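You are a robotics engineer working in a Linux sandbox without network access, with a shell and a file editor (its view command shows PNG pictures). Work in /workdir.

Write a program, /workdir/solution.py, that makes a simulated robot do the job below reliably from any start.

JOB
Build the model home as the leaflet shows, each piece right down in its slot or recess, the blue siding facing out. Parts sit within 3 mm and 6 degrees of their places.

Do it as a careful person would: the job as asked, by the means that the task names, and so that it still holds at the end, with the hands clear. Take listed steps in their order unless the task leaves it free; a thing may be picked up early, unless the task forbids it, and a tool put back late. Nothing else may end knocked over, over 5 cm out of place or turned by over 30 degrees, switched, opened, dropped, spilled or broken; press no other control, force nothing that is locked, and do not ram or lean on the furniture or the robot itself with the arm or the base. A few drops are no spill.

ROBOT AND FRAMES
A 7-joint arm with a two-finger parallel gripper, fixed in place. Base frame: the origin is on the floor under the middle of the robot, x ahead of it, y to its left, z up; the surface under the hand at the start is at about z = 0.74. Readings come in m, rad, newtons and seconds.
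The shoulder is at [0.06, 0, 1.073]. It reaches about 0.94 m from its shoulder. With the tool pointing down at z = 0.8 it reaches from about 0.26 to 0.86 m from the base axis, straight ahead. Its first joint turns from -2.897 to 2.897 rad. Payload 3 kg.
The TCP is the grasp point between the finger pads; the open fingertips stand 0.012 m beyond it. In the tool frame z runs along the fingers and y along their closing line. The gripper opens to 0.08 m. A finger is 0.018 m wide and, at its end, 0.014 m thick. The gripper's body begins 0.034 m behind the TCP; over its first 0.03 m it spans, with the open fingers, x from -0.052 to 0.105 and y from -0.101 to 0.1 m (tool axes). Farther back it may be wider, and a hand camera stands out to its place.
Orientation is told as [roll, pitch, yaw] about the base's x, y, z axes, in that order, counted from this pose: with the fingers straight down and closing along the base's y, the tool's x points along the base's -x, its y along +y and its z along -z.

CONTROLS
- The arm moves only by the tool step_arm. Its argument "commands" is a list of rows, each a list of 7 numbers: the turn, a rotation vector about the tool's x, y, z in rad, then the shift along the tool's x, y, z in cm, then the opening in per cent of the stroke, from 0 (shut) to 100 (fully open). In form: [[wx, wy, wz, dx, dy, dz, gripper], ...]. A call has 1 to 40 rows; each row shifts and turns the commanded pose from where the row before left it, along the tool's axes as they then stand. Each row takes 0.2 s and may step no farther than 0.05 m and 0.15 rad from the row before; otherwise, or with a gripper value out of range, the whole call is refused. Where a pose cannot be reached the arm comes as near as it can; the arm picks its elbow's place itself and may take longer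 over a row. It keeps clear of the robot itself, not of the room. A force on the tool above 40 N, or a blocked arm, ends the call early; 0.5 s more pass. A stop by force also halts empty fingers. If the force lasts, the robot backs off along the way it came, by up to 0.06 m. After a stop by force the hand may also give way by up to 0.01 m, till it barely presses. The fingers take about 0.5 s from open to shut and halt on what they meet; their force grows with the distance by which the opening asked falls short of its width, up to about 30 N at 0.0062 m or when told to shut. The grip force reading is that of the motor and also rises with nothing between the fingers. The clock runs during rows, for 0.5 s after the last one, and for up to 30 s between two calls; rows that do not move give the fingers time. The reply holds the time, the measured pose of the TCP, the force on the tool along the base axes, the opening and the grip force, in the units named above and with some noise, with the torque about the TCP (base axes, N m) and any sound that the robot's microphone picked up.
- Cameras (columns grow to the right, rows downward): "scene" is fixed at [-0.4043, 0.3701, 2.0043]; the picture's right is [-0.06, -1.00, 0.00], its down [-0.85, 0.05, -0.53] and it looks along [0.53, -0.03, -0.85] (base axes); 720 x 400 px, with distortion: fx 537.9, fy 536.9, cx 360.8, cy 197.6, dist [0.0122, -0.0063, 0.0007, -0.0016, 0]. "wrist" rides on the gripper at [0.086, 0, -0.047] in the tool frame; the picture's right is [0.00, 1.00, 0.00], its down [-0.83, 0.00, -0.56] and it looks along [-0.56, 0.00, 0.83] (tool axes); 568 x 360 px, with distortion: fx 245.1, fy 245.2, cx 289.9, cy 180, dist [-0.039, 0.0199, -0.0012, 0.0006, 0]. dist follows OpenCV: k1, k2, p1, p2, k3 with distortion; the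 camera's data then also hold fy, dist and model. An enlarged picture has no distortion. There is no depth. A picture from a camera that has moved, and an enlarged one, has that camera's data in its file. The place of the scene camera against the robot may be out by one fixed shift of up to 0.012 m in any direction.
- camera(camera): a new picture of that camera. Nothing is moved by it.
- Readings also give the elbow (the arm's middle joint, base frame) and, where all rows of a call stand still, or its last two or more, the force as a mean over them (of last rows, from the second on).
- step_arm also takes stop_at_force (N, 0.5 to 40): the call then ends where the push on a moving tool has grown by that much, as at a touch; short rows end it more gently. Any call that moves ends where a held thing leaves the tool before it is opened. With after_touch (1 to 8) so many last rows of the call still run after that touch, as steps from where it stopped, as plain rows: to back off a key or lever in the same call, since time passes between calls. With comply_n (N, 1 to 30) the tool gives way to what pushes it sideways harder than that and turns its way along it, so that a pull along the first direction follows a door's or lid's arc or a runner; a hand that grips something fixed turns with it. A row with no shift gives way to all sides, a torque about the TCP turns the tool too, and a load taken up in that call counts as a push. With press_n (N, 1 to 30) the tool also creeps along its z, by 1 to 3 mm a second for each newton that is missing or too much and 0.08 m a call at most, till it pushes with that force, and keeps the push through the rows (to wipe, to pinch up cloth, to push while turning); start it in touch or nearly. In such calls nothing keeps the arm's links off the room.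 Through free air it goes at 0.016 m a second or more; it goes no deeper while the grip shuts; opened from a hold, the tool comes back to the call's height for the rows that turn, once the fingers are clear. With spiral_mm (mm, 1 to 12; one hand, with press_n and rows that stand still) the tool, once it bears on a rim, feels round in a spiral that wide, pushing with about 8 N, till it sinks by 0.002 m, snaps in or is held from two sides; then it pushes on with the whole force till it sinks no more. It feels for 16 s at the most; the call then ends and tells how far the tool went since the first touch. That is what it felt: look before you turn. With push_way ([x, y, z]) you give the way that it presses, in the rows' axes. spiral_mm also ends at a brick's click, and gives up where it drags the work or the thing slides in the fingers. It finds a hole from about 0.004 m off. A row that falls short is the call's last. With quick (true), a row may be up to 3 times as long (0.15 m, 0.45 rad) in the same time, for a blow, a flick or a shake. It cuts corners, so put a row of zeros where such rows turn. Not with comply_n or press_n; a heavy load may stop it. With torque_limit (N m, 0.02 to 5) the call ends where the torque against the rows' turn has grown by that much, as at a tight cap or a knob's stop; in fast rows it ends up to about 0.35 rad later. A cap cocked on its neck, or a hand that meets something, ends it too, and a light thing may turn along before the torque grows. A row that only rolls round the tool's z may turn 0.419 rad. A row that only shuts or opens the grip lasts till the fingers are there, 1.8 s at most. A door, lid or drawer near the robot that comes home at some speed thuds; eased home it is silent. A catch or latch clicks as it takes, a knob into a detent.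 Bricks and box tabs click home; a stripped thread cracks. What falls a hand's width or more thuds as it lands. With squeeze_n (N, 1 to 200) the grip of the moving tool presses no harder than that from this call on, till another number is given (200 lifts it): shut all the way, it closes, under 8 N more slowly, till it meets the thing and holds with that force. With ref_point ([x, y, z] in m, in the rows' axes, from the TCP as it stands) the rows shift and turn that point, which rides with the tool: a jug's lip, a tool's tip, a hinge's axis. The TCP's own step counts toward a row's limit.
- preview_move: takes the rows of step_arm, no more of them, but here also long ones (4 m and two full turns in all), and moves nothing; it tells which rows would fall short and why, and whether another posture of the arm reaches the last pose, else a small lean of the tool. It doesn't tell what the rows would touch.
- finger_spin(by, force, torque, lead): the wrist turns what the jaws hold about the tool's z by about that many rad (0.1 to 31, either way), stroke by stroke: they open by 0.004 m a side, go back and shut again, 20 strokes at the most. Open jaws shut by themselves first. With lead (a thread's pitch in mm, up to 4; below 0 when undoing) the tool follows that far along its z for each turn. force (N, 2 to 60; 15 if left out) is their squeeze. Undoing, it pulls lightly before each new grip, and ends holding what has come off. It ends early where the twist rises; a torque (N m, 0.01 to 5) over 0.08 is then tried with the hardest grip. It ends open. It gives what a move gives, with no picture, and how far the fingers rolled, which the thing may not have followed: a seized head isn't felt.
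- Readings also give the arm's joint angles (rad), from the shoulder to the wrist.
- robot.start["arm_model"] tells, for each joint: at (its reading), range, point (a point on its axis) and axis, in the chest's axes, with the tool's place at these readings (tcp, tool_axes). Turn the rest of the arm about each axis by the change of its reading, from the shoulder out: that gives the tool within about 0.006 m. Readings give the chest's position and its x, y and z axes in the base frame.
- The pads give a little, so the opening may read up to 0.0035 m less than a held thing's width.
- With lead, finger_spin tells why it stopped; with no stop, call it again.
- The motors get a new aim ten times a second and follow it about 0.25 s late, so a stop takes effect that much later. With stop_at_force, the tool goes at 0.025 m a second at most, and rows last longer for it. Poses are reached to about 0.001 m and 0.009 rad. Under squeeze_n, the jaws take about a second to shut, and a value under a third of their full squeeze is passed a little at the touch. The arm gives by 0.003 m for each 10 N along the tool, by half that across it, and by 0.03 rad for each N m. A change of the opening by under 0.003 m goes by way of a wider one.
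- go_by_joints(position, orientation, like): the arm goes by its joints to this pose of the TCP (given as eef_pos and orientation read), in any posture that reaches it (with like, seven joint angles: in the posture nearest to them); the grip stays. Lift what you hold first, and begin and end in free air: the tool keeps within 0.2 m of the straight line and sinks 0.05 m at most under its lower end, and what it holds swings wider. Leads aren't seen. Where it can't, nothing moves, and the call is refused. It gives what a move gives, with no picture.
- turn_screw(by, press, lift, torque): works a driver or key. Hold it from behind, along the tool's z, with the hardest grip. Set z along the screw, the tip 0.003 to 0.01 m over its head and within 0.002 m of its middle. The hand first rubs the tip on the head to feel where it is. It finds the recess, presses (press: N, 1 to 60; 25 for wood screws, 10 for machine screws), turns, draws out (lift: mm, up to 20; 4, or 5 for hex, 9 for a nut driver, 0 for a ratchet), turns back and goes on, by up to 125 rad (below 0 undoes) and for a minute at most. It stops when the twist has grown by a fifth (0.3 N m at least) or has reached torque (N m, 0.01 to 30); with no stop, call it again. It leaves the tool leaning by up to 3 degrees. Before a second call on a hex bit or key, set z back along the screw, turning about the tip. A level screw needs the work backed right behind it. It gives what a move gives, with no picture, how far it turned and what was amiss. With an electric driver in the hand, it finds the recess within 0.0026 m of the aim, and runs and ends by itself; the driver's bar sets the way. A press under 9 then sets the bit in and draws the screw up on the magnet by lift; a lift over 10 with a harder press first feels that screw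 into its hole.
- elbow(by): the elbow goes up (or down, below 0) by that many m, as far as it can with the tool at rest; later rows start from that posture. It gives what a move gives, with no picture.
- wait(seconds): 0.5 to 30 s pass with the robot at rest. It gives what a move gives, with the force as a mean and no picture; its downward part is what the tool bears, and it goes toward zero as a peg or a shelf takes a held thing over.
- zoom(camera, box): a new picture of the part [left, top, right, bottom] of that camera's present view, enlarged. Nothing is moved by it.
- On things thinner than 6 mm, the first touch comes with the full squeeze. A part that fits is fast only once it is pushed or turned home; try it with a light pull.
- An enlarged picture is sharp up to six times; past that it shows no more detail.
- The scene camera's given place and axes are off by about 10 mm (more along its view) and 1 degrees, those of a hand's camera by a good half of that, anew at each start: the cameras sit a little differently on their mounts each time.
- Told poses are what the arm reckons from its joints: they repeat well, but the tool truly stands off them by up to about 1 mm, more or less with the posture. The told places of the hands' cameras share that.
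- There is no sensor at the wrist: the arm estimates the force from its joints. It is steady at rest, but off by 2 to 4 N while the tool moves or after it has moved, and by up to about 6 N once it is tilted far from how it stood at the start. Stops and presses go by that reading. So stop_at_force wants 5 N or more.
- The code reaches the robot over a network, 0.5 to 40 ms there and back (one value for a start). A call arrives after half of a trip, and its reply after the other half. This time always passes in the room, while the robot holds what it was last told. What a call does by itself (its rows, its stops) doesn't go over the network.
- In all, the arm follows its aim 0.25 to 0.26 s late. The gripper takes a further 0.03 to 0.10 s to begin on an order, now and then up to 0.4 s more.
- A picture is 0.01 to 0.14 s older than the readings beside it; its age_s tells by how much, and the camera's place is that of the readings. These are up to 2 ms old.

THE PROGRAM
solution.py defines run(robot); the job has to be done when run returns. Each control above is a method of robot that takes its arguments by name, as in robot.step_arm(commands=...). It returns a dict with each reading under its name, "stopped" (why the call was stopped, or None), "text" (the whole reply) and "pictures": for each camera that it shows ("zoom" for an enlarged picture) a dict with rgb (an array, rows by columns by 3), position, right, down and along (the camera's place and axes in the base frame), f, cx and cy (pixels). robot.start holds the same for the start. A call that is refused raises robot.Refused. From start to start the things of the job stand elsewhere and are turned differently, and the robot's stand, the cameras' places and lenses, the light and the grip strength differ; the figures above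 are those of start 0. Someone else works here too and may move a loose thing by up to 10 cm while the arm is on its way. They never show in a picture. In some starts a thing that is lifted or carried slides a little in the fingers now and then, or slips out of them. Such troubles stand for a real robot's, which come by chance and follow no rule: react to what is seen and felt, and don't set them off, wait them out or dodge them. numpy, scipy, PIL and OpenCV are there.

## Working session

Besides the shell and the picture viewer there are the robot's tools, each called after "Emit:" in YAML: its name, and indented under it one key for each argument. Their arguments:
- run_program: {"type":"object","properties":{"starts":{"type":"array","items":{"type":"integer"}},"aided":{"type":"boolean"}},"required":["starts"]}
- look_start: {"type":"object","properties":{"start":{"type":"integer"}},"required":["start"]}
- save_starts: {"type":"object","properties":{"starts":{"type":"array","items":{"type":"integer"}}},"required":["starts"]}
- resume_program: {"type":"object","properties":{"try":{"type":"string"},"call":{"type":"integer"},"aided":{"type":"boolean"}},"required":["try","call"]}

Start 0 reads:
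time: 0.0
eef_pos: [0.4394, -0.0362, 1.0484]
orientation: [0.0, 0.0, -0.002]
force: [0.0, 0.0, 0.0]
torque: [0.0, 0.0, 0.0]
width: 0.0801
finger_force: 0.0
joint angles: [-0.079, -0.49, -0.016, 2.623, -0.009, 1.007, -0.087]
elbow: [-0.016, 0.0051, 1.3909]
chest position: [0.0001, 0.0, 1.0728]
chest axes: [[1.0, 0.0, 0.0], [0.0, 1.0, 0.0], [0.0, 0.0, 1.0]]
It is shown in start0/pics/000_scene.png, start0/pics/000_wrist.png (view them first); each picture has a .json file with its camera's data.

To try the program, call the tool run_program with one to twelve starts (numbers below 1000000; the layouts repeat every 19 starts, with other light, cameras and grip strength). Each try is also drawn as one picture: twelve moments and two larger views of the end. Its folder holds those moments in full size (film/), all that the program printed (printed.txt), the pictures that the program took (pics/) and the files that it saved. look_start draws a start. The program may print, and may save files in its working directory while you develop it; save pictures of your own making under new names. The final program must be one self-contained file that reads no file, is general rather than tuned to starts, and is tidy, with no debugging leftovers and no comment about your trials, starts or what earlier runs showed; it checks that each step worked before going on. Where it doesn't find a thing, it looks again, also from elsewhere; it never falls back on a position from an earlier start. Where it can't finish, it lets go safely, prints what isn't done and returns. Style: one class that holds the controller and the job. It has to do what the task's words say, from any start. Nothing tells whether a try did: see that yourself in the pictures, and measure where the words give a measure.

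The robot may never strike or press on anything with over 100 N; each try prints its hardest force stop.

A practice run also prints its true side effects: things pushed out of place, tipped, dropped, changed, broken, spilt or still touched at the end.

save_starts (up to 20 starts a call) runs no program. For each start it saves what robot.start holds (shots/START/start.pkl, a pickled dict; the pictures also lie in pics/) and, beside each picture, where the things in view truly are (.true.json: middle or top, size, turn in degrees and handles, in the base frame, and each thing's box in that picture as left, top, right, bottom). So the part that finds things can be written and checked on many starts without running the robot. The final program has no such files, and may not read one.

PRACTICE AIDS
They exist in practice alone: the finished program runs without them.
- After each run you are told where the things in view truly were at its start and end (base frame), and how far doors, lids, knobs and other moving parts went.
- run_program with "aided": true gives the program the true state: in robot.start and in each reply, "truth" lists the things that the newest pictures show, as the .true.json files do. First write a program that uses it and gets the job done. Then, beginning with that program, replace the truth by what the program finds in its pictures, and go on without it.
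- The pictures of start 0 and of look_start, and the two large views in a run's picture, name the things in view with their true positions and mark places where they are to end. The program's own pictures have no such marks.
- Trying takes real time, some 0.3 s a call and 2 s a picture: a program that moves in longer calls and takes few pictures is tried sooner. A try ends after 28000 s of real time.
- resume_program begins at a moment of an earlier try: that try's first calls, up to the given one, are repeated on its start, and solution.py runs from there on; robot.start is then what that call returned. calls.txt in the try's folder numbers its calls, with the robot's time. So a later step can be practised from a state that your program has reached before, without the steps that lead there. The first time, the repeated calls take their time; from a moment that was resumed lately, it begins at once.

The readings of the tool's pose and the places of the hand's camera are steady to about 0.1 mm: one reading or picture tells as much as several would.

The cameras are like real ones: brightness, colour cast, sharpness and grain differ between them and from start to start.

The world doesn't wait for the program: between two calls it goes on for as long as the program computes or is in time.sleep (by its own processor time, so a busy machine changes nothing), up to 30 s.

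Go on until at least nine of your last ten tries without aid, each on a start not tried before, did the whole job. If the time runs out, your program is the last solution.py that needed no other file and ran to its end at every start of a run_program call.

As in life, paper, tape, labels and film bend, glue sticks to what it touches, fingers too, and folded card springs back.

```bash
cd /workdir; ls -laR . | head -50; cat start0/pics/*.json; nproc; free -g; python3 -c "import cv2, scipy, numpy; print(cv2.__version__, scipy.__version__, numpy.__version__)"
```

```text
.:
total 16
drwxr-xr-x  4 agent agent 4096 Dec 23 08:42 .
drwxr-xr-x 22 root  root  4096 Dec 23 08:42 ..
drwxr-xr-x  2 agent agent 4096 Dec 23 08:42 pics
drwxr-xr-x  3 agent agent 4096 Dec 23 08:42 start0

./pics:
total 8
drwxr-xr-x 2 agent agent 4096 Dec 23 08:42 .
drwxr-xr-x 4 agent agent 4096 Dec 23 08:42 ..

./start0:
total 12
drwxr-xr-x 3 agent agent 4096 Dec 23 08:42 .
drwxr-xr-x 4 agent agent 4096 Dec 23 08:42 ..
drwxr-xr-x 2 agent agent 4096 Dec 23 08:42 pics

./start0/pics:
total 696
drwxr-xr-x 2 agent agent   4096 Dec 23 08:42 .
drwxr-xr-x 3 agent agent   4096 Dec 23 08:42 ..
-rw-r--r-- 1 agent agent    278 Jan  1  1970 000_scene.json
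-rw-r--r-- 1 agent agent 433954 Jan  1  1970 000_scene.png
-rw-r--r-- 1 agent agent    276 Jan  1  1970 000_wrist.json
-rw-r--r-- 1 agent agent 261446 Jan  1  1970 000_wrist.png
{"position": [-0.4043, 0.3701, 2.0043], "right": [-0.0587, -0.9983, 0.0], "down": [-0.8479, 0.0499, -0.5277], "along": [0.5268, -0.031, -0.8494], "f": 537.9, "cx": 360.8, "cy": 197.6, "fy": 536.9, "dist": [0.0122, -0.0063, 0.0007, -0.0016, 0], "model": "radial", "age_s": 0.014}{"position": [0.3534, -0.0354, 1.0956], "right": [0.0026, 1.0, -0.0018], "down": [0.8269, -0.0012, 0.5623], "along": [0.5623, -0.0029, -0.8269], "f": 245.1, "cx": 289.9, "cy": 180.0, "fy": 245.2, "dist": [-0.039, 0.0199, -0.0012, 0.0006, 0], "model": "radial", "age_s": 0.015}2
               total        used        free      shared  buff/cache   available
Mem:               3           0           3           0           0           3
Swap:              0           0           0
4.12.0 1.16.1 2.3.5
```

View /workdir/start0/pics/000_scene.png

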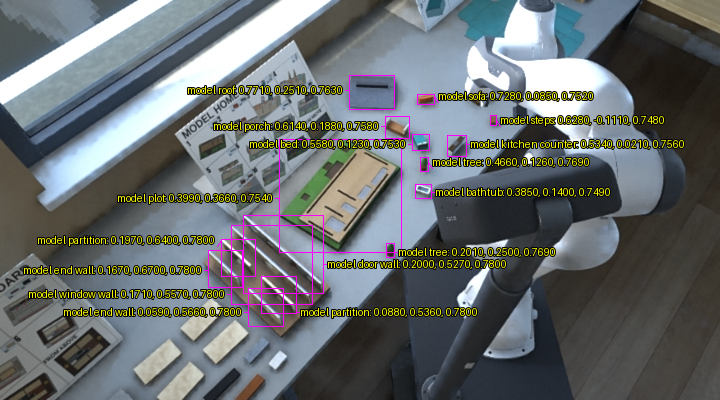

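View /workdir/start0/pics/000_wrist.png

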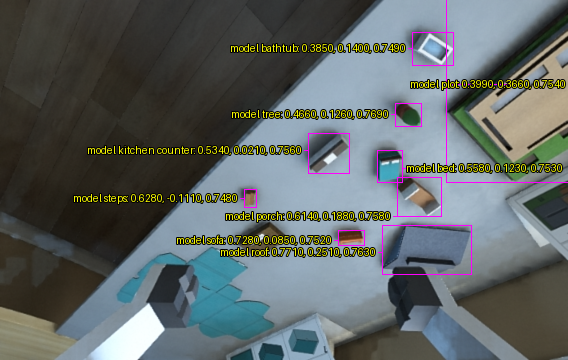

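Emit:
save_starts:
  starts: [0,1,2,3,4,5,6,7,8,9,10,11,12,13,14,15,16,17,18]

```text
shots/0: start.pkl, pics/000_scene.true.json, pics/000_wrist.true.json
shots/1: start.pkl, pics/000_scene.true.json, pics/000_wrist.true.json
shots/2: start.pkl, pics/000_scene.true.json, pics/000_wrist.true.json
shots/3: start.pkl, pics/000_scene.true.json, pics/000_wrist.true.json
shots/4: start.pkl, pics/000_scene.true.json, pics/000_wrist.true.json
shots/5: start.pkl, pics/000_scene.true.json, pics/000_wrist.true.json
shots/6: start.pkl, pics/000_scene.true.json, pics/000_wrist.true.json
shots/7: start.pkl, pics/000_scene.true.json, pics/000_wrist.true.json
shots/8: start.pkl, pics/000_scene.true.json, pics/000_wrist.true.json
shots/9: start.pkl, pics/000_scene.true.json, pics/000_wrist.true.json
shots/10: start.pkl, pics/000_scene.true.json, pics/000_wrist.true.json
shots/11: start.pkl, pics/000_scene.true.json, pics/000_wrist.true.json
shots/12: start.pkl, pics/000_scene.true.json, pics/000_wrist.true.json
shots/13: start.pkl, pics/000_scene.true.json, pics/000_wrist.true.json
shots/14: start.pkl, pics/000_scene.true.json, pics/000_wrist.true.json
shots/15: start.pkl, pics/000_scene.true.json, pics/000_wrist.true.json
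shots/16: start.pkl, pics/000_scene.true.json, pics/000_wrist.true.json
shots/17: start.pkl, pics/000_scene.true.json, pics/000_wrist.true.json
shots/18: start.pkl, pics/000_scene.true.json, pics/000_wrist.true.json
```

Emit:
look_start:
  start: 1

```text
time: 0.0
eef_pos: [0.5154, 0.0309, 1.0471]
orientation: [0.0, 0.0, 0.0]
force: [0.0, 0.0, 0.0]
torque: [0.0, 0.0, 0.0]
width: 0.08
finger_force: 0.0
joint angles: [0.045, -0.244, 0.021, 2.407, 0.007, 0.979, 0.063]
elbow: [0.064, 0.002, 1.4002]
chest position: [0.0002, -0.0001, 1.073]
chest axes: [[1.0, 0.0, 0.0], [0.0, 1.0, 0.0], [0.0, 0.0, 1.0]]
pictures: runs/002_start1/pics/000_scene.png, runs/002_start1/pics/000_wrist.png
```

```bash
cd /workdir; ls -R shots/0 runs; cat shots/0/pics/000_scene.true.json; echo; cat shots/0/pics/000_wrist.true.json; python3 -c "
import pickle
d=pickle.load(open('shots/0/start.pkl','rb'))
for k,v in d.items():
    if k=='pictures':
        for c,p in v.items():
            print(c,{a:(b if a!='rgb' else b.shape) for a,b in p.items()})
    else: print(k,v)
"
```

```text
runs:
002_start1

runs/002_start1:
pics

runs/002_start1/pics:
000_scene.json
000_scene.png
000_wrist.json
000_wrist.png

shots/0:
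pics
start.pkl

shots/0/pics:
000_scene.json
000_scene.png
000_scene.true.json
000_wrist.json
000_wrist.png
000_wrist.true.json
{"time_s": 0.0, "things": [{"name": "model plot", "centre": [0.399, 0.366, 0.754], "size": [0.32, 0.194, 0.028], "yaw": 143.0, "tilt": 0, "foot_top_z": [0.74, 0.768], "box": [279, 139, 401, 252]}, {"name": "model door wall", "centre": [0.2, 0.527, 0.78], "size": [0.28, 0.006, 0.066], "yaw": 44.0, "tilt": 0, "foot_top_z": [0.746, 0.813], "box": [243, 215, 323, 293]}, {"name": "model window wall", "centre": [0.171, 0.557, 0.78], "size": [0.28, 0.006, 0.066], "yaw": 44.0, "tilt": 0, "foot_top_z": [0.746, 0.813], "box": [231, 225, 312, 304]}, {"name": "model end wall", "centre": [0.059, 0.566, 0.78], "size": [0.107, 0.006, 0.066], "yaw": 44.0, "tilt": 0, "foot_top_z": [0.746, 0.813], "box": [248, 288, 283, 326]}, {"name": "model end wall", "centre": [0.167, 0.67, 0.78], "size": [0.107, 0.006, 0.066], "yaw": 44.0, "tilt": 0, "foot_top_z": [0.746, 0.813], "box": [208, 250, 242, 287]}, {"name": "model partition", "centre": [0.088, 0.536, 0.78], "size": [0.107, 0.006, 0.066], "yaw": 44.0, "tilt": 0, "foot_top_z": [0.746, 0.813], "box": [261, 276, 296, 313]}, {"name": "model partition", "centre": [0.197, 0.64, 0.78], "size": [0.107, 0.006, 0.066], "yaw": 44.0, "tilt": 0, "foot_top_z": [0.746, 0.813], "box": [221, 239, 255, 276]}, {"name": "model kitchen counter", "centre": [0.534, 0.021, 0.756], "size": [0.066, 0.017, 0.032], "yaw": 136.0, "tilt": 0, "foot_top_z": [0.74, 0.772], "box": [447, 135, 466, 156]}, {"name": "model sofa", "centre": [0.728, 0.085, 0.752], "size": [0.046, 0.02, 0.024], "yaw": 101.0, "tilt": 0, "foot_top_z": [0.74, 0.764], "box": [417, 94, 434, 104]}, {"name": "model bathtub", "centre": [0.385, 0.14, 0.749], "size": [0.02, 0.038, 0.019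], "yaw": -25.0, "tilt": 0, "foot_top_z": [0.74, 0.759], "box": [415, 184, 431, 198]}, {"name": "model bed", "centre": [0.558, 0.123, 0.753], "size": [0.032, 0.046, 0.026], "yaw": 102.0, "tilt": 0, "foot_top_z": [0.74, 0.766], "box": [412, 134, 429, 150]}, {"name": "model porch", "centre": [0.614, 0.188, 0.758], "size": [0.064, 0.028, 0.036], "yaw": 54.0, "tilt": 0, "foot_top_z": [0.74, 0.776], "box": [385, 116, 409, 138]}, {"name": "model steps", "centre": [0.628, -0.111, 0.748], "size": [0.028, 0.016, 0.016], "yaw": 169.0, "tilt": 0, "foot_top_z": [0.74, 0.756], "box": [490, 115, 496, 125]}, {"name": "model tree", "centre": [0.201, 0.25, 0.769], "size": [0.021, 0.021, 0.058], "yaw": 25.0, "tilt": 0, "foot_top_z": [0.74, 0.798], "box": [386, 243, 394, 257]}, {"name": "model tree", "centre": [0.466, 0.126, 0.769], "size": [0.021, 0.021, 0.058], "yaw": 95.0, "tilt": 0, "foot_top_z": [0.74, 0.798], "box": [420, 157, 428, 171]}, {"name": "model roof", "centre": [0.771, 0.251, 0.763], "size": [0.138, 0.136, 0.045], "yaw": -97.0, "tilt": 0, "foot_top_z": [0.74, 0.785], "box": [349, 75, 394, 109]}]}
{"time_s": 0.0, "things": [{"name": "model plot", "centre": [0.399, 0.366, 0.754], "size": [0.32, 0.194, 0.028], "yaw": 143.0, "tilt": 0, "foot_top_z": [0.74, 0.768], "box": [446, -8, 588, 182]}, {"name": "model door wall", "centre": [0.2, 0.527, 0.78], "size": [0.28, 0.006, 0.066], "yaw": 44.0, "tilt": 0, "foot_top_z": [0.746, 0.813]}, {"name": "model window wall", "centre": [0.171, 0.557, 0.78], "size": [0.28, 0.006, 0.066], "yaw": 44.0, "tilt": 0, "foot_top_z": [0.746, 0.813]}, {"name": "model end wall", "centre": [0.059, 0.566, 0.78], "size": [0.107, 0.006, 0.066], "yaw": 44.0, "tilt": 0, "foot_top_z": [0.746, 0.813]}, {"name": "model end wall", "centre": [0.167, 0.67, 0.78], "size":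 [0.107, 0.006, 0.066], "yaw": 44.0, "tilt": 0, "foot_top_z": [0.746, 0.813]}, {"name": "model partition", "centre": [0.088, 0.536, 0.78], "size": [0.107, 0.006, 0.066], "yaw": 44.0, "tilt": 0, "foot_top_z": [0.746, 0.813]}, {"name": "model partition", "centre": [0.197, 0.64, 0.78], "size": [0.107, 0.006, 0.066], "yaw": 44.0, "tilt": 0, "foot_top_z": [0.746, 0.813]}, {"name": "model kitchen counter", "centre": [0.534, 0.021, 0.756], "size": [0.066, 0.017, 0.032], "yaw": 136.0, "tilt": 0, "foot_top_z": [0.74, 0.772], "box": [308, 133, 349, 173]}, {"name": "model sofa", "centre": [0.728, 0.085, 0.752], "size": [0.046, 0.02, 0.024], "yaw": 101.0, "tilt": 0, "foot_top_z": [0.74, 0.764], "box": [338, 230, 364, 245]}, {"name": "model bathtub", "centre": [0.385, 0.14, 0.749], "size": [0.02, 0.038, 0.019], "yaw": -25.0, "tilt": 0, "foot_top_z": [0.74, 0.759], "box": [412, 32, 453, 65]}, {"name": "model bed", "centre": [0.558, 0.123, 0.753], "size": [0.032, 0.046, 0.026], "yaw": 102.0, "tilt": 0, "foot_top_z": [0.74, 0.766], "box": [377, 150, 402, 182]}, {"name": "model porch", "centre": [0.614, 0.188, 0.758], "size": [0.064, 0.028, 0.036], "yaw": 54.0, "tilt": 0, "foot_top_z": [0.74, 0.776], "box": [397, 177, 441, 216]}, {"name": "model steps", "centre": [0.628, -0.111, 0.748], "size": [0.028, 0.016, 0.016], "yaw": 169.0, "tilt": 0, "foot_top_z": [0.74, 0.756], "box": [244, 189, 256, 207]}, {"name": "model tree", "centre": [0.201, 0.25, 0.769], "size": [0.021, 0.021, 0.058], "yaw": 25.0, "tilt": 0, "foot_top_z": [0.74, 0.798]}, {"name": "model tree", "centre": [0.466, 0.126, 0.769], "size": [0.021, 0.021, 0.058], "yaw": 95.0, "tilt": 0, "foot_top_z": [0.74, 0.798], "box": [395, 103, 421, 126]}, {"name": "model roof", "centre": [0.771, 0.251, 0.763], "size": [0.138, 0.136, 0.045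], "yaw": -97.0, "tilt": 0, "foot_top_z": [0.74, 0.785], "box": [382, 225, 471, 274]}]}stopped None
text time: 0.0
eef_pos: [0.4394, -0.0362, 1.0484]
orientation: [0.0, 0.0, -0.002]
force: [0.0, 0.0, 0.0]
torque: [0.0, 0.0, 0.0]
width: 0.0801
finger_force: 0.0
joint angles: [-0.079, -0.49, -0.016, 2.623, -0.009, 1.007, -0.087]
elbow: [-0.016, 0.0051, 1.3909]
chest position: [0.0001, 0.0, 1.0728]
chest axes: [[1.0, 0.0, 0.0], [0.0, 1.0, 0.0], [0.0, 0.0, 1.0]]
time 0.0
eef_pos [0.4394, -0.0362, 1.0484]
orientation [0.0, 0.0, -0.002]
force [0.0, 0.0, 0.0]
torque [0.0, 0.0, 0.0]
width 0.0801
finger_force 0.0
joint angles [-0.079, -0.49, -0.016, 2.623, -0.009, 1.007, -0.087]
elbow [-0.016, 0.0051, 1.3909]
chest position [0.0001, 0.0, 1.0728]
chest axes [[1.0, 0.0, 0.0], [0.0, 1.0, 0.0], [0.0, 0.0, 1.0]]
scene {'position': array([-0.4043,  0.3701,  2.0043]), 'right': array([-0.0587, -0.9983,  0.    ]), 'down': array([-0.8479,  0.0499, -0.5277]), 'along': array([ 0.5268, -0.031 , -0.8494]), 'f': 537.9, 'cx': 360.8, 'cy': 197.6, 'fy': 536.9, 'dist': array([ 0.0122, -0.0063,  0.0007, -0.0016,  0.    ]), 'model': 'radial', 'age_s': 0.014, 'rgb': (400, 720, 3)}
wrist {'position': array([ 0.3534, -0.0354,  1.0956]), 'right': array([ 0.0026,  1.    , -0.0018]), 'down': array([ 0.8269, -0.0012,  0.5623]), 'along': array([ 0.5623, -0.0029, -0.8269]), 'f': 245.1, 'cx': 289.9, 'cy': 180.0, 'fy': 245.2, 'dist': array([-0.039 ,  0.0199, -0.0012,  0.0006,  0.    ]), 'model': 'radial', 'age_s': 0.015, 'rgb': (360, 568, 3)}
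arm_model {'at': [-0.07871, -0.48974, -0.01588, 2.62323, -0.00873, 1.00758, -0.08692], 'range': [[-2.86234, 2.86234], [-1.72788, 1.72788], [-2.86234, 2.86234], [0.10472, 3.03687], [-2.86234, 2.86234], [-0.57596, 3.12414], [-3.64774, 2.07694]], 'point': [[0.06, 0.0, 0.0], [0.06, 0.0, 0.0], [-0.0882, 0.0117, 0.2789], [-0.0157, 0.0046, 0.3177], [0.3516, -0.0285, 0.1826], [0.3516, -0.0285, 0.1826], [0.4393, -0.0362, 0.0756]], 'axis': [[0.0, 0.0, 1.0], [0.0786, 0.9969, 0.0], [-0.4689, 0.037, 0.8825], [0.0926, 0.9957, 0.0075], [0.8425, -0.0743, -0.5335], [0.088, 0.9961, 0.0002], [0.0005, 0.0001, -1.0]], 'slides': [False, False, False, False, False, False, False], 'tcp': [0.4394, -0.0362, -0.0244], 'tool_axes': [[-1.0, 0.0013, -0.0005], [0.0013, 1.0, 0.0001], [0.0005, 0.0001, -1.0]]}
```

View /workdir/runs/002_start1/pics/000_scene.png

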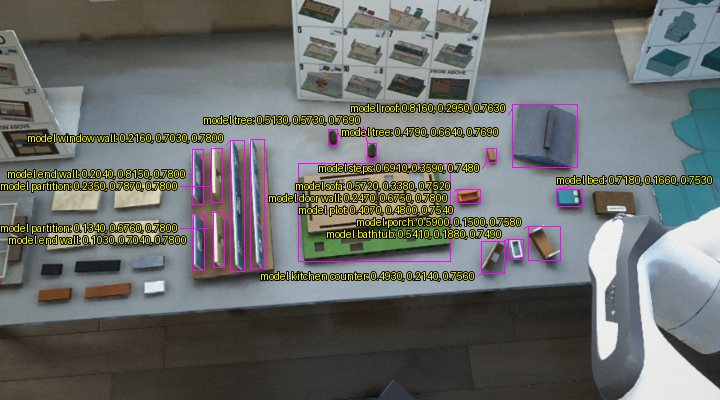

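View /workdir/runs/002_start1/pics/000_wrist.png

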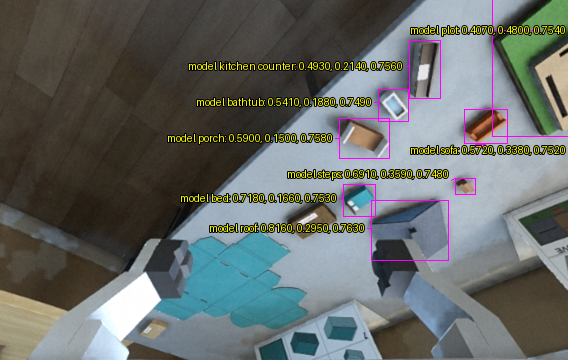

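```bash
cd /workdir; mkdir -p dev; python3 -c "
import pickle, numpy as np, cv2, json
ims=[];ws=[]
for s in range(19):
    d=pickle.load(open(f'shots/{s}/start.pkl','rb'))
    p=d['pictures']['scene']
    im=p['rgb'][:,:,::-1].copy()
    cv2.putText(im,str(s),(10,30),0,1,(0,255,255),2)
    ims.append(im)
    w=d['pictures']['wrist']
    print(s,d['eef_pos'],d['orientation'],p['position'],p['along'],p['f'],p['rgb'].shape,w['f'],w['rgb'].shape, np.round(w['position']-d['eef_pos'],4))
ims.append(ims[0]*0)
for k in range(4):
    g=ims[k*6:k*6+6]
    while len(g)<6: g.append(ims[0]*0)
    cv2.imwrite(f'dev/m{k}.jpg',np.vstack([np.hstack(g[i*2:i*2+2]) for i in range(3)]),[1,92])
for s in range(19):
    t=json.load(open(f'shots/{s}/pics/000_scene.true.json'))['things']
    pl=[x for x in t if x['name']=='model plot'][0]
    a=np.radians(pl['yaw']);R=np.array([[np.cos(a),np.sin(a)],[-np.sin(a),np.cos(a)]])
    print(s,pl['centre'],pl['yaw'],pl['size'],len(t))
    print('    ',' '.join('%s(%.0f,%.0f,%.0f)'%(x['name'][6:10],*(1000*R@(np.array(x['centre'][:2])-pl['centre'][:2])),(x['yaw']-pl['yaw']+180)%360-180) for x in t if x is not pl))
"
```

```text
0 [0.4394, -0.0362, 1.0484] [0.0, 0.0, -0.002] [-0.4043  0.3701  2.0043] [ 0.5268 -0.031  -0.8494] 537.9 (400, 720, 3) 245.1 (360, 568, 3) [-0.086   0.0008  0.0472]
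1 [0.5154, 0.0309, 1.0471] [0.0, 0.0, 0.0] [0.1013 0.2601 1.8348] [ 0.2566  0.2213 -0.9408] 519.1 (400, 720, 3) 245.1 (360, 568, 3) [-0.0906  0.0006  0.0431]
2 [0.4288, 0.2268, 1.0476] [0.0, 0.0, 0.0] [ 0.4293 -0.0685  2.1847] [ 0.007   0.2516 -0.9678] 513.0 (400, 720, 3) 245.1 (360, 568, 3) [-0.0861  0.0009  0.0468]
3 [0.3652, 0.319, 1.068] [-0.002, 0.0, 0.002] [0.304  0.1183 1.8516] [ 0.0682  0.1883 -0.9797] 408.6 (400, 720, 3) 245.1 (360, 568, 3) [-0.0861  0.0006  0.0469]
4 [0.1796, 0.3913, 1.0244] [0.0, 0.0, 0.001] [0.1998 0.1933 1.876 ] [ 0.0744 -0.0057 -0.9972] 351.5 (400, 720, 3) 245.1 (360, 568, 3) [-0.0852 -0.0006  0.0471]
5 [0.1132, 0.4238, 1.0831] [0.0, 0.0, 0.0] [0.2769 0.2858 1.8685] [ 0.0511  0.1518 -0.9871] 359.1 (400, 720, 3) 245.1 (360, 568, 3) [-0.085   0.0003  0.0468]
6 [0.4812, 0.1272, 1.0013] [0.0, 0.0, 0.0] [0.3477 0.2096 1.8917] [ 0.0977  0.2099 -0.9728] 523.5 (400, 720, 3) 245.1 (360, 568, 3) [-0.085   0.0003  0.0468]
7 [0.389, 0.4029, 1.0623] [-0.002, 0.0, 0.0] [0.2808 0.0609 2.1834] [ 0.136   0.2663 -0.9542] 537.9 (400, 720, 3) 245.1 (360, 568, 3) [-0.0867 -0.0002  0.047 ]
8 [0.3601, 0.4283, 1.0806] [-0.002, 0.002, 0.0] [ 0.604  -0.4626  1.4136] [-0.2118  0.7508 -0.6256] 408.9 (400, 720, 3) 245.1 (360, 568, 3) [-0.0858 -0.0006  0.0472]
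9 [0.5206, 0.0323, 0.9844] [0.0, 0.0, -0.002] [0.0931 0.3471 1.7525] [ 0.3054  0.0271 -0.9518] 389.7 (400, 720, 3) 245.1 (360, 568, 3) [-0.0859  0.0008  0.047 ]
10 [0.4782, 0.0824, 1.0565] [0.0, 0.0, 0.0] [0.4253 0.1562 1.8477] [-0.068   0.0796 -0.9945] 296.0 (400, 720, 3) 245.1 (360, 568, 3) [-0.0855  0.      0.0467]
11 [0.1504, 0.4262, 1.0721] [0.0, 0.0, 0.0] [ 0.5653 -0.1121  1.798 ] [-0.0841  0.2994 -0.9504] 300.1 (400, 720, 3) 245.1 (360, 568, 3) [-0.086  -0.0008  0.0472]
12 [0.0839, 0.5058, 1.0538] [0.0, -0.002, 0.002] [0.1242 0.1752 1.8291] [ 0.3388  0.1083 -0.9346] 537.9 (400, 720, 3) 245.1 (360, 568, 3) [-0.0852  0.0003  0.0465]
13 [0.4493, 0.1853, 1.0525] [0.0, 0.0, 0.0] [ 0.3171 -0.1076  2.1803] [ 0.0443  0.2823 -0.9583] 455.7 (400, 720, 3) 245.1 (360, 568, 3) [-0.0858 -0.0008  0.0468]
14 [0.3967, 0.2798, 0.9849] [0.0, 0.0, 0.0] [ 0.3913 -0.1557  2.1777] [ 0.0432  0.26   -0.9646] 503.3 (400, 720, 3) 245.1 (360, 568, 3) [-0.085  -0.0006  0.0468]
15 [0.4753, 0.036, 1.0543] [0.002, 0.0, -0.002] [ 0.3965 -0.0358  1.8619] [ 0.1464 -0.0407 -0.9884] 420.6 (400, 720, 3) 245.1 (360, 568, 3) [-0.0861  0.001   0.0467]
16 [0.2368, 0.3381, 0.9889] [-0.002, 0.002, 0.002] [0.2324 0.1587 1.8969] [ 0.0565  0.1487 -0.9873] 447.7 (400, 720, 3) 245.1 (360, 568, 3) [-0.0866 -0.0001  0.0473]
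17 [0.3563, 0.3051, 1.075] [0.002, -0.001, 0.0] [0.2212 0.0733 1.8217] [ 0.0476  0.2713 -0.9613] 512.7 (400, 720, 3) 245.1 (360, 568, 3) [-0.0866 -0.0005  0.0466]
18 [0.2848, -0.3335, 1.0073] [0.0, 0.0, 0.0] [ 0.3217 -0.252   1.7919] [ 0.2527  0.1909 -0.9485] 449.6 (400, 720, 3) 245.1 (360, 568, 3) [-0.085   0.0001  0.0472]
0 [0.399, 0.366, 0.754] 143.0 [0.32, 0.194, 0.028] 16
     door(256,-9,-99) wind(297,-15,-99) end (392,45,-99) end (368,-103,-99) part(351,51,-99) part(326,-97,-99) kitc(-315,194,-7) sofa(-432,26,-42) bath(-125,189,-168) bed(-273,98,-41) porc(-279,13,-89) step(-470,243,26) tree(88,212,-118) tree(-198,151,-48) roof(-366,-132,120)
1 [0.407, 0.48, 0.754] -43.0 [0.32, 0.194, 0.028] 16
     door(-250,33,91) wind(-292,33,91) end (-375,-44,91) end (-377,107,91) part(-333,-43,91) part(-335,107,91) kitc(244,-136,51) sofa(218,9,4) bath(297,-122,-180) bed(442,-18,-97) porc(359,-117,-71) step(290,105,94) tree(-73,184,-22) tree(14,140,-108) roof(425,144,70)
2 [0.476, 0.431, 0.754] -45.0 [0.32, 0.194, 0.028] 16
     door(-252,-28,96) wind(-295,-32,96) end (-371,-115,96) end (-386,34,96) part(-329,-111,96) part(-344,39,96) kitc(238,-62,31) sofa(196,-173,14) bath(308,-33,122) bed(512,-171,-90) porc(441,-84,-143) step(356,-164,-90) tree(296,-147,-17) tree(37,136,27) roof(392,130,126)
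3 [0.451, 0.337, 0.754] -44.0 [0.32, 0.194, 0.028] 16
     door(-230,21,82) wind(-272,27,82) end (-366,-35,82) end (-345,114,82) part(-302,107,82) kitc(411,-59,-173) sofa(361,-163,-46) bath(-105,-166,-54) bed(509,-206,83) porc(44,153,29) step(146,-151,-63) tree(478,-33,-78) tree(272,-195,24) roof(323,103,-45) olde(-293,30,-8)
4 [0.395, 0.424, 0.754] 145.0 [0.32, 0.194, 0.028] 16
     door(236,37,-105) wind(275,25,-105) end (377,76,-105) end (336,-69,-105) part(336,87,-105) part(296,-57,-105) kitc(-230,117,-84) sofa(-311,188,4) bath(-444,266,130) bed(-224,203,-53) porc(-386,151,81) step(-293,117,106) tree(-8,185,-174) tree(-399,223,141) roof(-355,15,173)
5 [0.41, 0.528, 0.754] -141.0 [0.32, 0.194, 0.028] 16
     door(71,-209,173) wind(66,-251,173) end (131,-344,173) end (-18,-326,173) part(135,-301,173) part(-14,-284,173) kitc(-21,204,170) sofa(124,238,-176) bath(93,403,-155) bed(51,241,-4) porc(-224,220,63) step(78,173,-58) tree(-8,363,-162) tree(-154,181,-22) roof(-158,384,117)
6 [0.443, 0.475, 0.754] -45.0 [0.32, 0.194, 0.028] 16
     door(-222,-10,94) wind(-264,-13,94) end (-343,-93,94) end (-353,57,94) part(-301,-91,94) part(-310,60,94) kitc(-117,-148,143) sofa(381,-4,-127) bath(245,132,132) bed(459,-175,152) porc(106,-144,-170) step(301,-16,-28) tree(255,-52,-24) tree(174,-165,-174) roof(470,155,-121)
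7 [0.518, 0.442, 0.754] -41.0 [0.32, 0.194, 0.028] 16
     door(-271,8,93) wind(-313,6,93) end (-393,-74,93) end (-401,76,93) part(-350,-71,93) part(-359,79,93) kitc(355,-142,-40) sofa(17,-149,-33) bath(-12,166,24) bed(235,-34,-126) porc(137,182,-170) step(191,-101,-21) tree(-70,-160,-57) tree(229,37,28) roof(395,113,35)
8 [0.333, 0.351, 0.754] 133.0 [0.32, 0.194, 0.028] 16
     door(223,-47,-82) wind(265,-41,-82) end (337,45,-82) end (359,-104,-82) part(296,39,-82) part(317,-108,-82) kitc(-261,126,-146) sofa(-303,-63,6) bath(-9,138,18) bed(-256,7,153) porc(-469,123,-172) step(-206,-176,-95) tree(-445,-2,89) tree(-408,64,-164) roof(-314,-186,-73)
9 [0.477, 0.421, 0.754] -45.0 [0.32, 0.194, 0.028] 16
     door(-219,14,90) wind(-261,13,90) end (-344,-62,90) end (-345,89,90) part(-303,-61,90) part(-303,88,90) kitc(6,164,-103) sofa(-35,-139,4) bath(131,-148,-50) bed(202,-148,112) porc(205,211,-23) step(394,-63,6) tree(27,-136,103) tree(233,143,14) roof(355,66,-73)
10 [0.458, 0.412, 0.754] -47.0 [0.32, 0.194, 0.028] 16
     door(-243,-62,83) wind(-285,-57,83) end (-377,-121,83) end (-360,28,83) part(-335,-126,83) part(-318,23,83) kitc(237,-95,-80) sofa(312,-11,86) bath(343,-113,-88) bed(265,-183,-79) porc(149,-186,0) step(411,-108,179) tree(223,44,-152) tree(87,158,35) roof(335,104,-177)
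11 [0.473, 0.358, 0.754] -44.0 [0.32, 0.194, 0.028] 16
     door(-230,56,90) wind(-271,56,90) end (-355,-20,90) end (-356,130,90) part(-313,-20,90) part(-314,131,90) kitc(23,-153,-100) sofa(393,-119,-115) bath(-43,188,-134) bed(438,-46,-118) porc(228,-45,-70) step(497,-122,148) tree(330,-112,-49) tree(92,185,-80) roof(301,100,-156)
12 [0.44, 0.307, 0.754] -42.0 [0.32, 0.194, 0.028] 16
     door(-233,61,97) wind(-274,56,97) end (-348,-29,97) end (-368,120,97) part(-306,-24,97) part(-326,125,97) kitc(225,-116,127) sofa(435,-125,-104) bath(23,-146,1) bed(165,-182,-101) porc(161,159,-168) step(303,-54,-131) tree(280,-181,-49) tree(227,63,68) roof(340,186,13)
13 [0.401, 0.416, 0.754] 45.0 [0.32, 0.194, 0.028] 16
     door(-18,199,-1) wind(-18,241,-1) end (-91,327,-1) end (59,324,-1) part(-91,285,-1) part(58,281,-1) kitc(-88,-519,-104) sofa(-116,-276,95) bath(-155,-484,30) bed(-58,-239,71) porc(127,-250,-144) step(61,-215,74) tree(4,-417,98) tree(182,-135,43) roof(161,-431,-153)
14 [0.474, 0.342, 0.754] 133.0 [0.32, 0.194, 0.028] 16
     door(228,-27,-97) wind(269,-32,-97) end (362,32,-97) end (343,-118,-97) part(321,37,-97) part(302,-112,-97) kitc(-430,-76,68) sofa(-312,120,-105) bath(-87,153,-8) bed(-228,-108,-175) porc(-359,33,103) step(-507,68,175) tree(-161,153,-101) tree(-141,-134,-179) roof(-386,-241,94)
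15 [0.63, -0.042, 0.754] -93.0 [0.32, 0.194, 0.028] 16
     door(-228,-34,83) wind(-269,-29,83) end (-362,-94,83) end (-343,55,83) part(-319,-99,83) part(-302,50,83) kitc(352,-1,-63) sofa(145,-145,-72) bath(396,-91,-80) bed(325,-85,142) porc(242,-88,-81) step(221,80,-84) tree(-21,142,62) tree(98,145,112) roof(336,198,-108)
16 [0.353, 0.449, 0.754] -132.0 [0.32, 0.194, 0.028] 16
     door(7,-232,-180) wind(6,-274,-180) end (81,-359,-180) end (-69,-358,-180) part(81,-317,-180) part(-68,-316,-180) kitc(108,358,50) sofa(-7,345,-174) bath(-128,228,-130) bed(174,379,1) porc(11,165,-64) step(193,182,-97) tree(95,153,-74) tree(126,283,11) roof(-138,443,-179)
17 [0.353, 0.37, 0.754] -42.0 [0.32, 0.194, 0.028] 16
     door(-246,-41,77) wind(-286,-32,77) end (-385,-87,77) end (-352,60,77) part(-343,-95,77) part(-310,50,77) kitc(349,-81,-142) sofa(49,-164,-51) bath(217,110,179) bed(215,-125,-62) porc(374,-4,151) step(234,28,35) tree(-14,-168,40) tree(344,-171,3) roof(286,235,114)
18 [0.677, -0.064, 0.754] -90.0 [0.32, 0.194, 0.028] 16
     door(-204,-28,89) wind(-246,-27,89) end (-332,-100,89) end (-329,50,89) part(-290,-101,89) part(-287,49,89) kitc(161,-151,141) sofa(7,-149,-18) bath(278,-73,85) bed(436,-98,-78) porc(295,-182,-81) step(378,-122,69) tree(345,56,-89) tree(209,-28,92) roof(346,159,88)
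```

View /workdir/dev/m0.jpg

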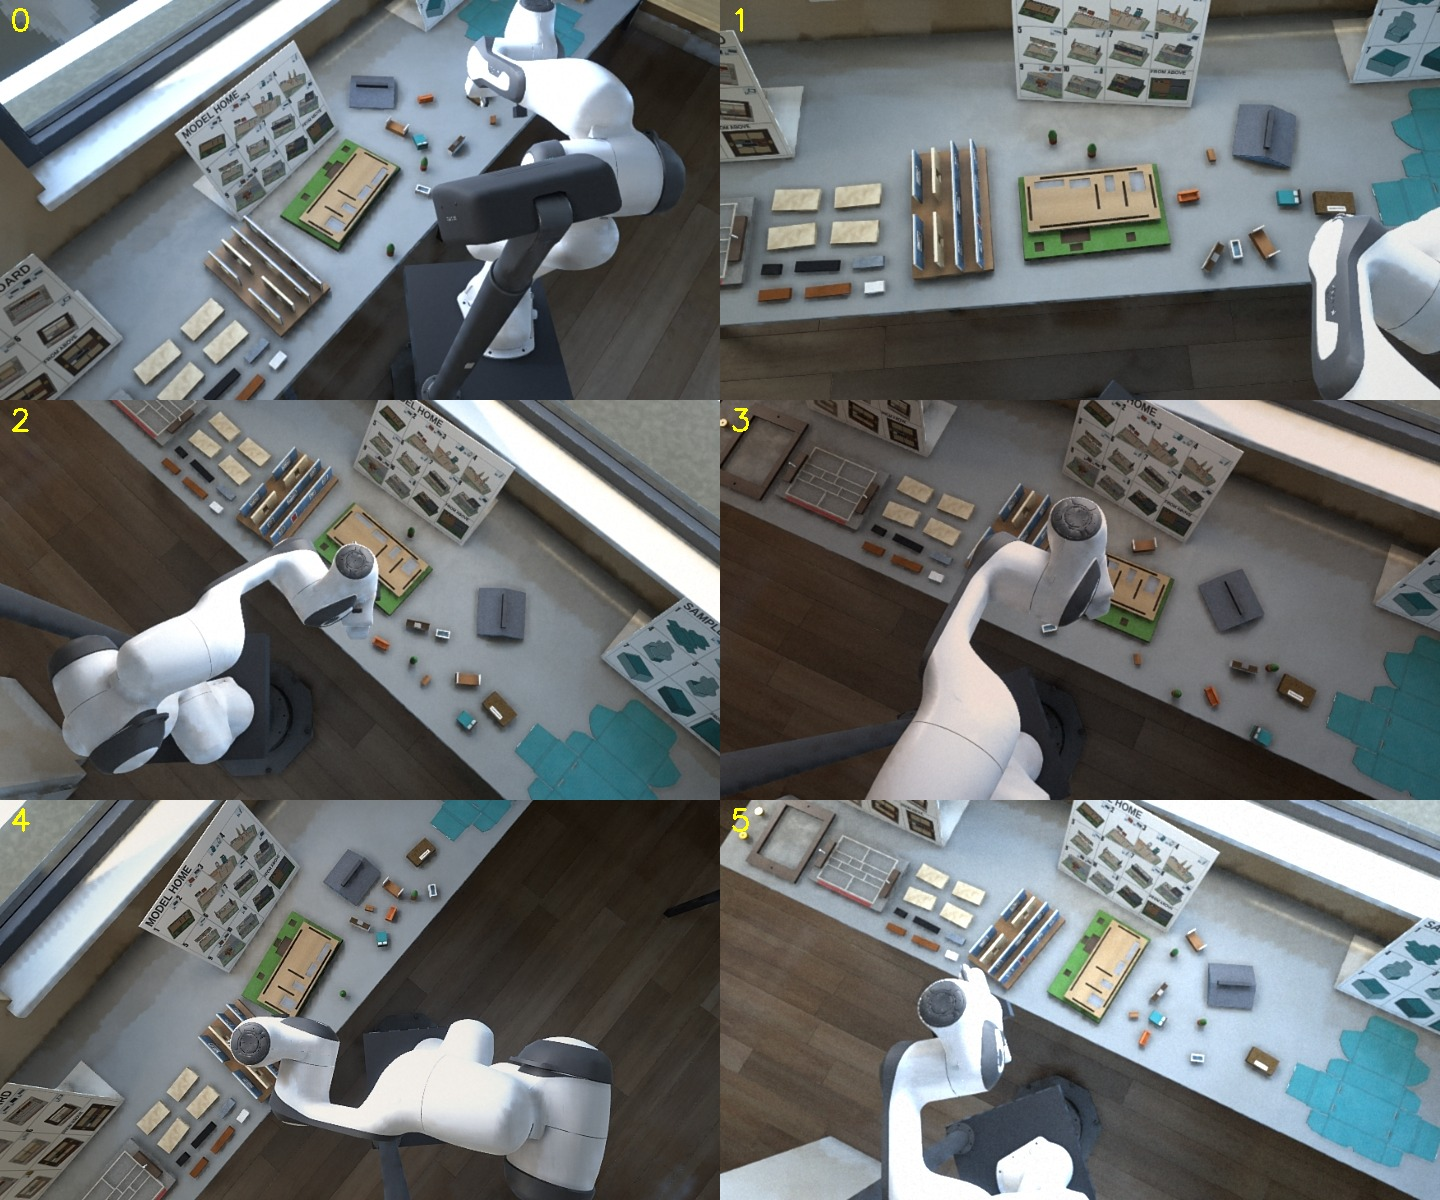

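View /workdir/dev/m1.jpg

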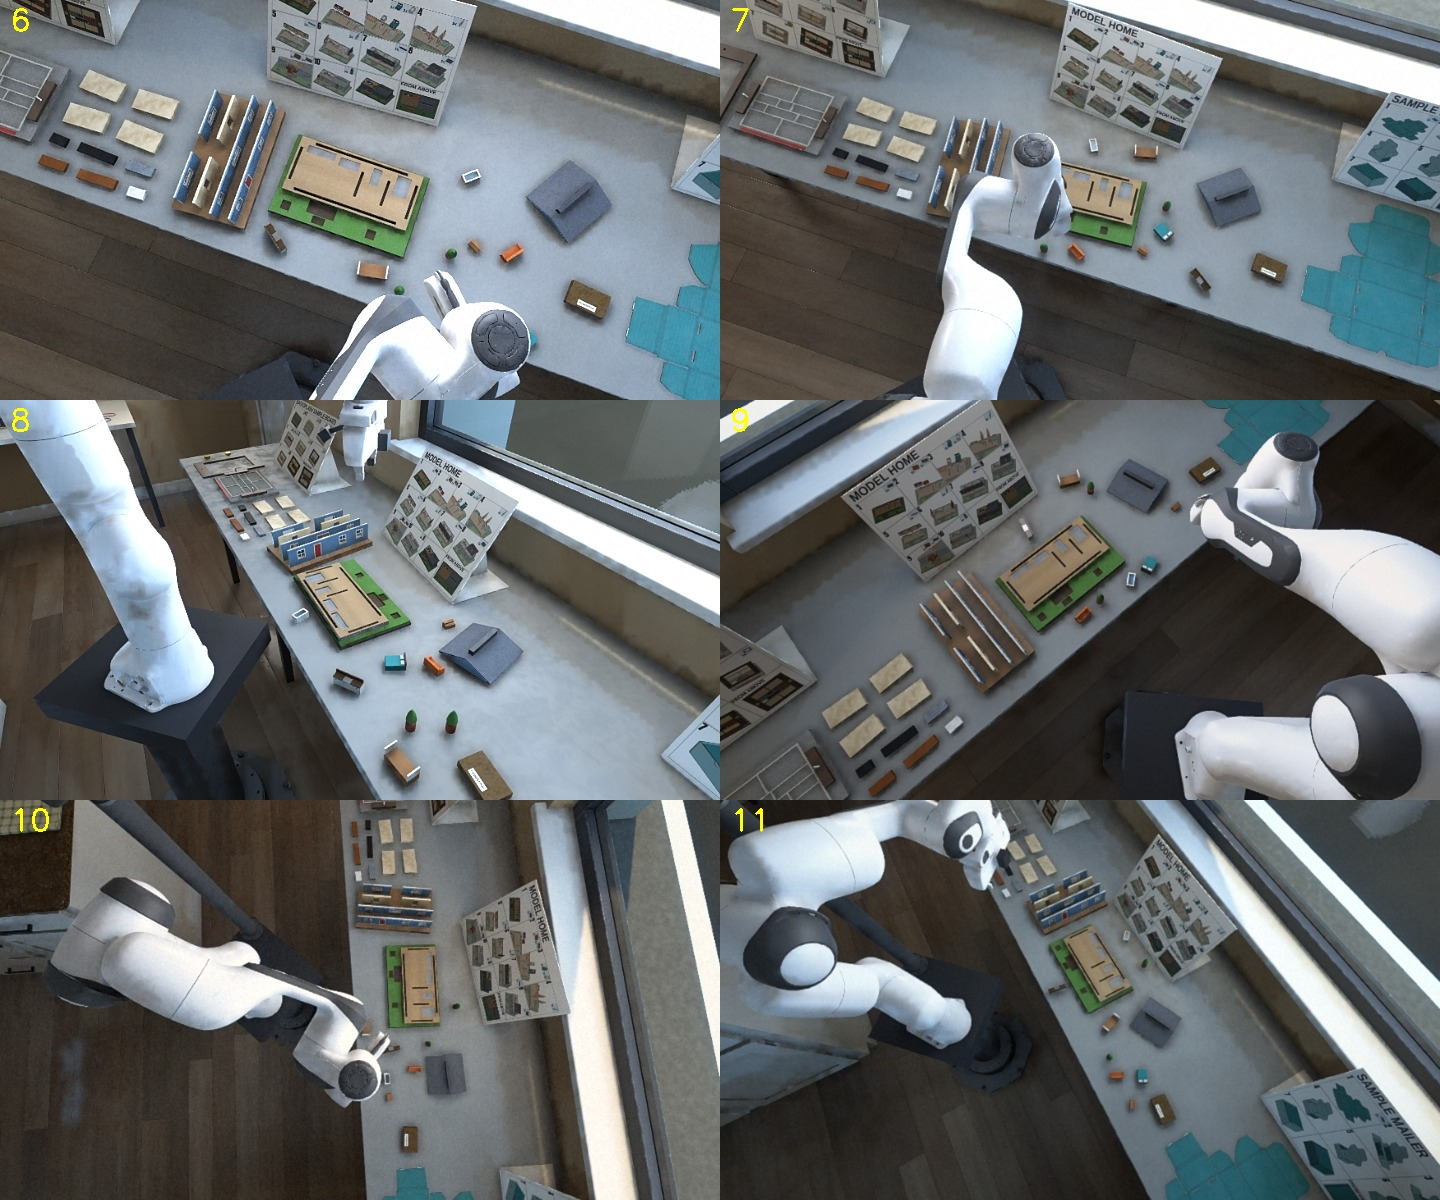

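View /workdir/dev/m2.jpg

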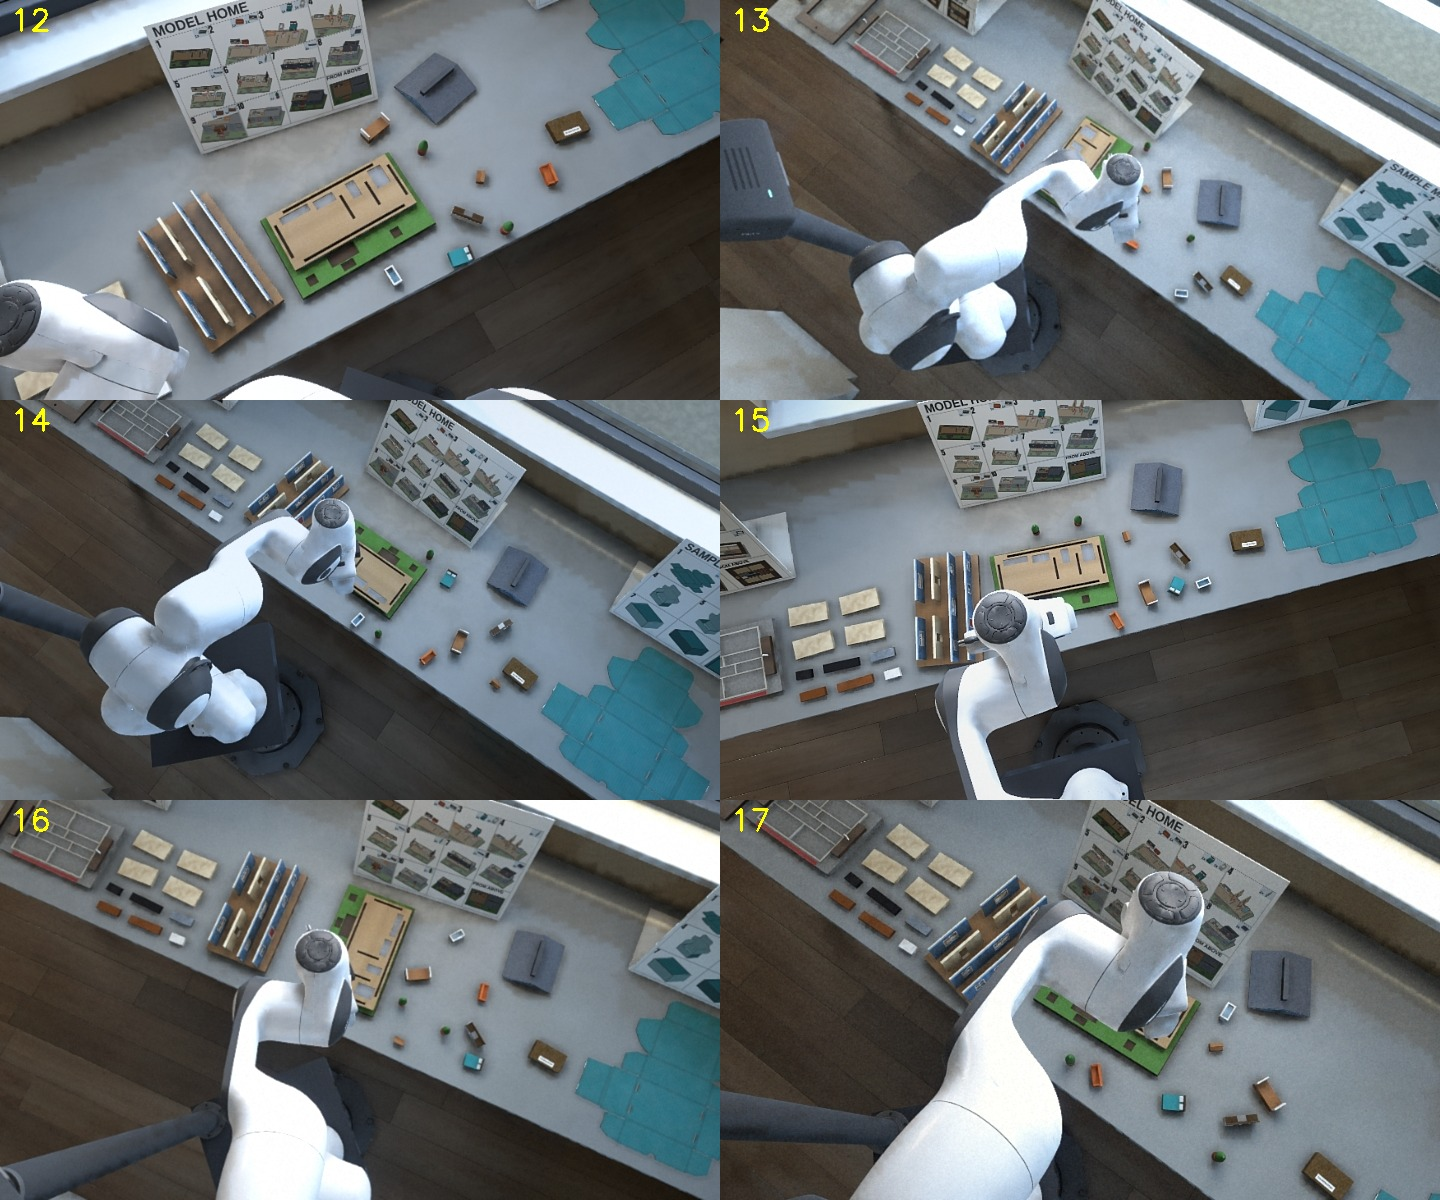

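```bash
cd /workdir; cat > solution.py <<'EOF'
import numpy as np, cv2, pickle
from scipy.spatial.transform import Rotation as Rot
R0=np.diag([-1.,1,-1])
def rot(r): return Rot.from_euler('xyz',r['orientation']).as_matrix()@R0
def run(robot):
    r=robot.start
    print(r['truth'])
    for i,box in enumerate([[140,0,380,150],[145,10,265,85],[255,0,375,75],[165,75,285,150],[270,50,390,125],[250,145,440,305],[130,185,290,355]]):
        z=robot.zoom(camera='scene',box=box)
        p=z['pictures']['zoom']
        print({k:(v if k!='rgb' else v.shape) for k,v in p.items()})
        print(z['text'])
        print(z.keys())
EOF
```

```text
(no output)
```

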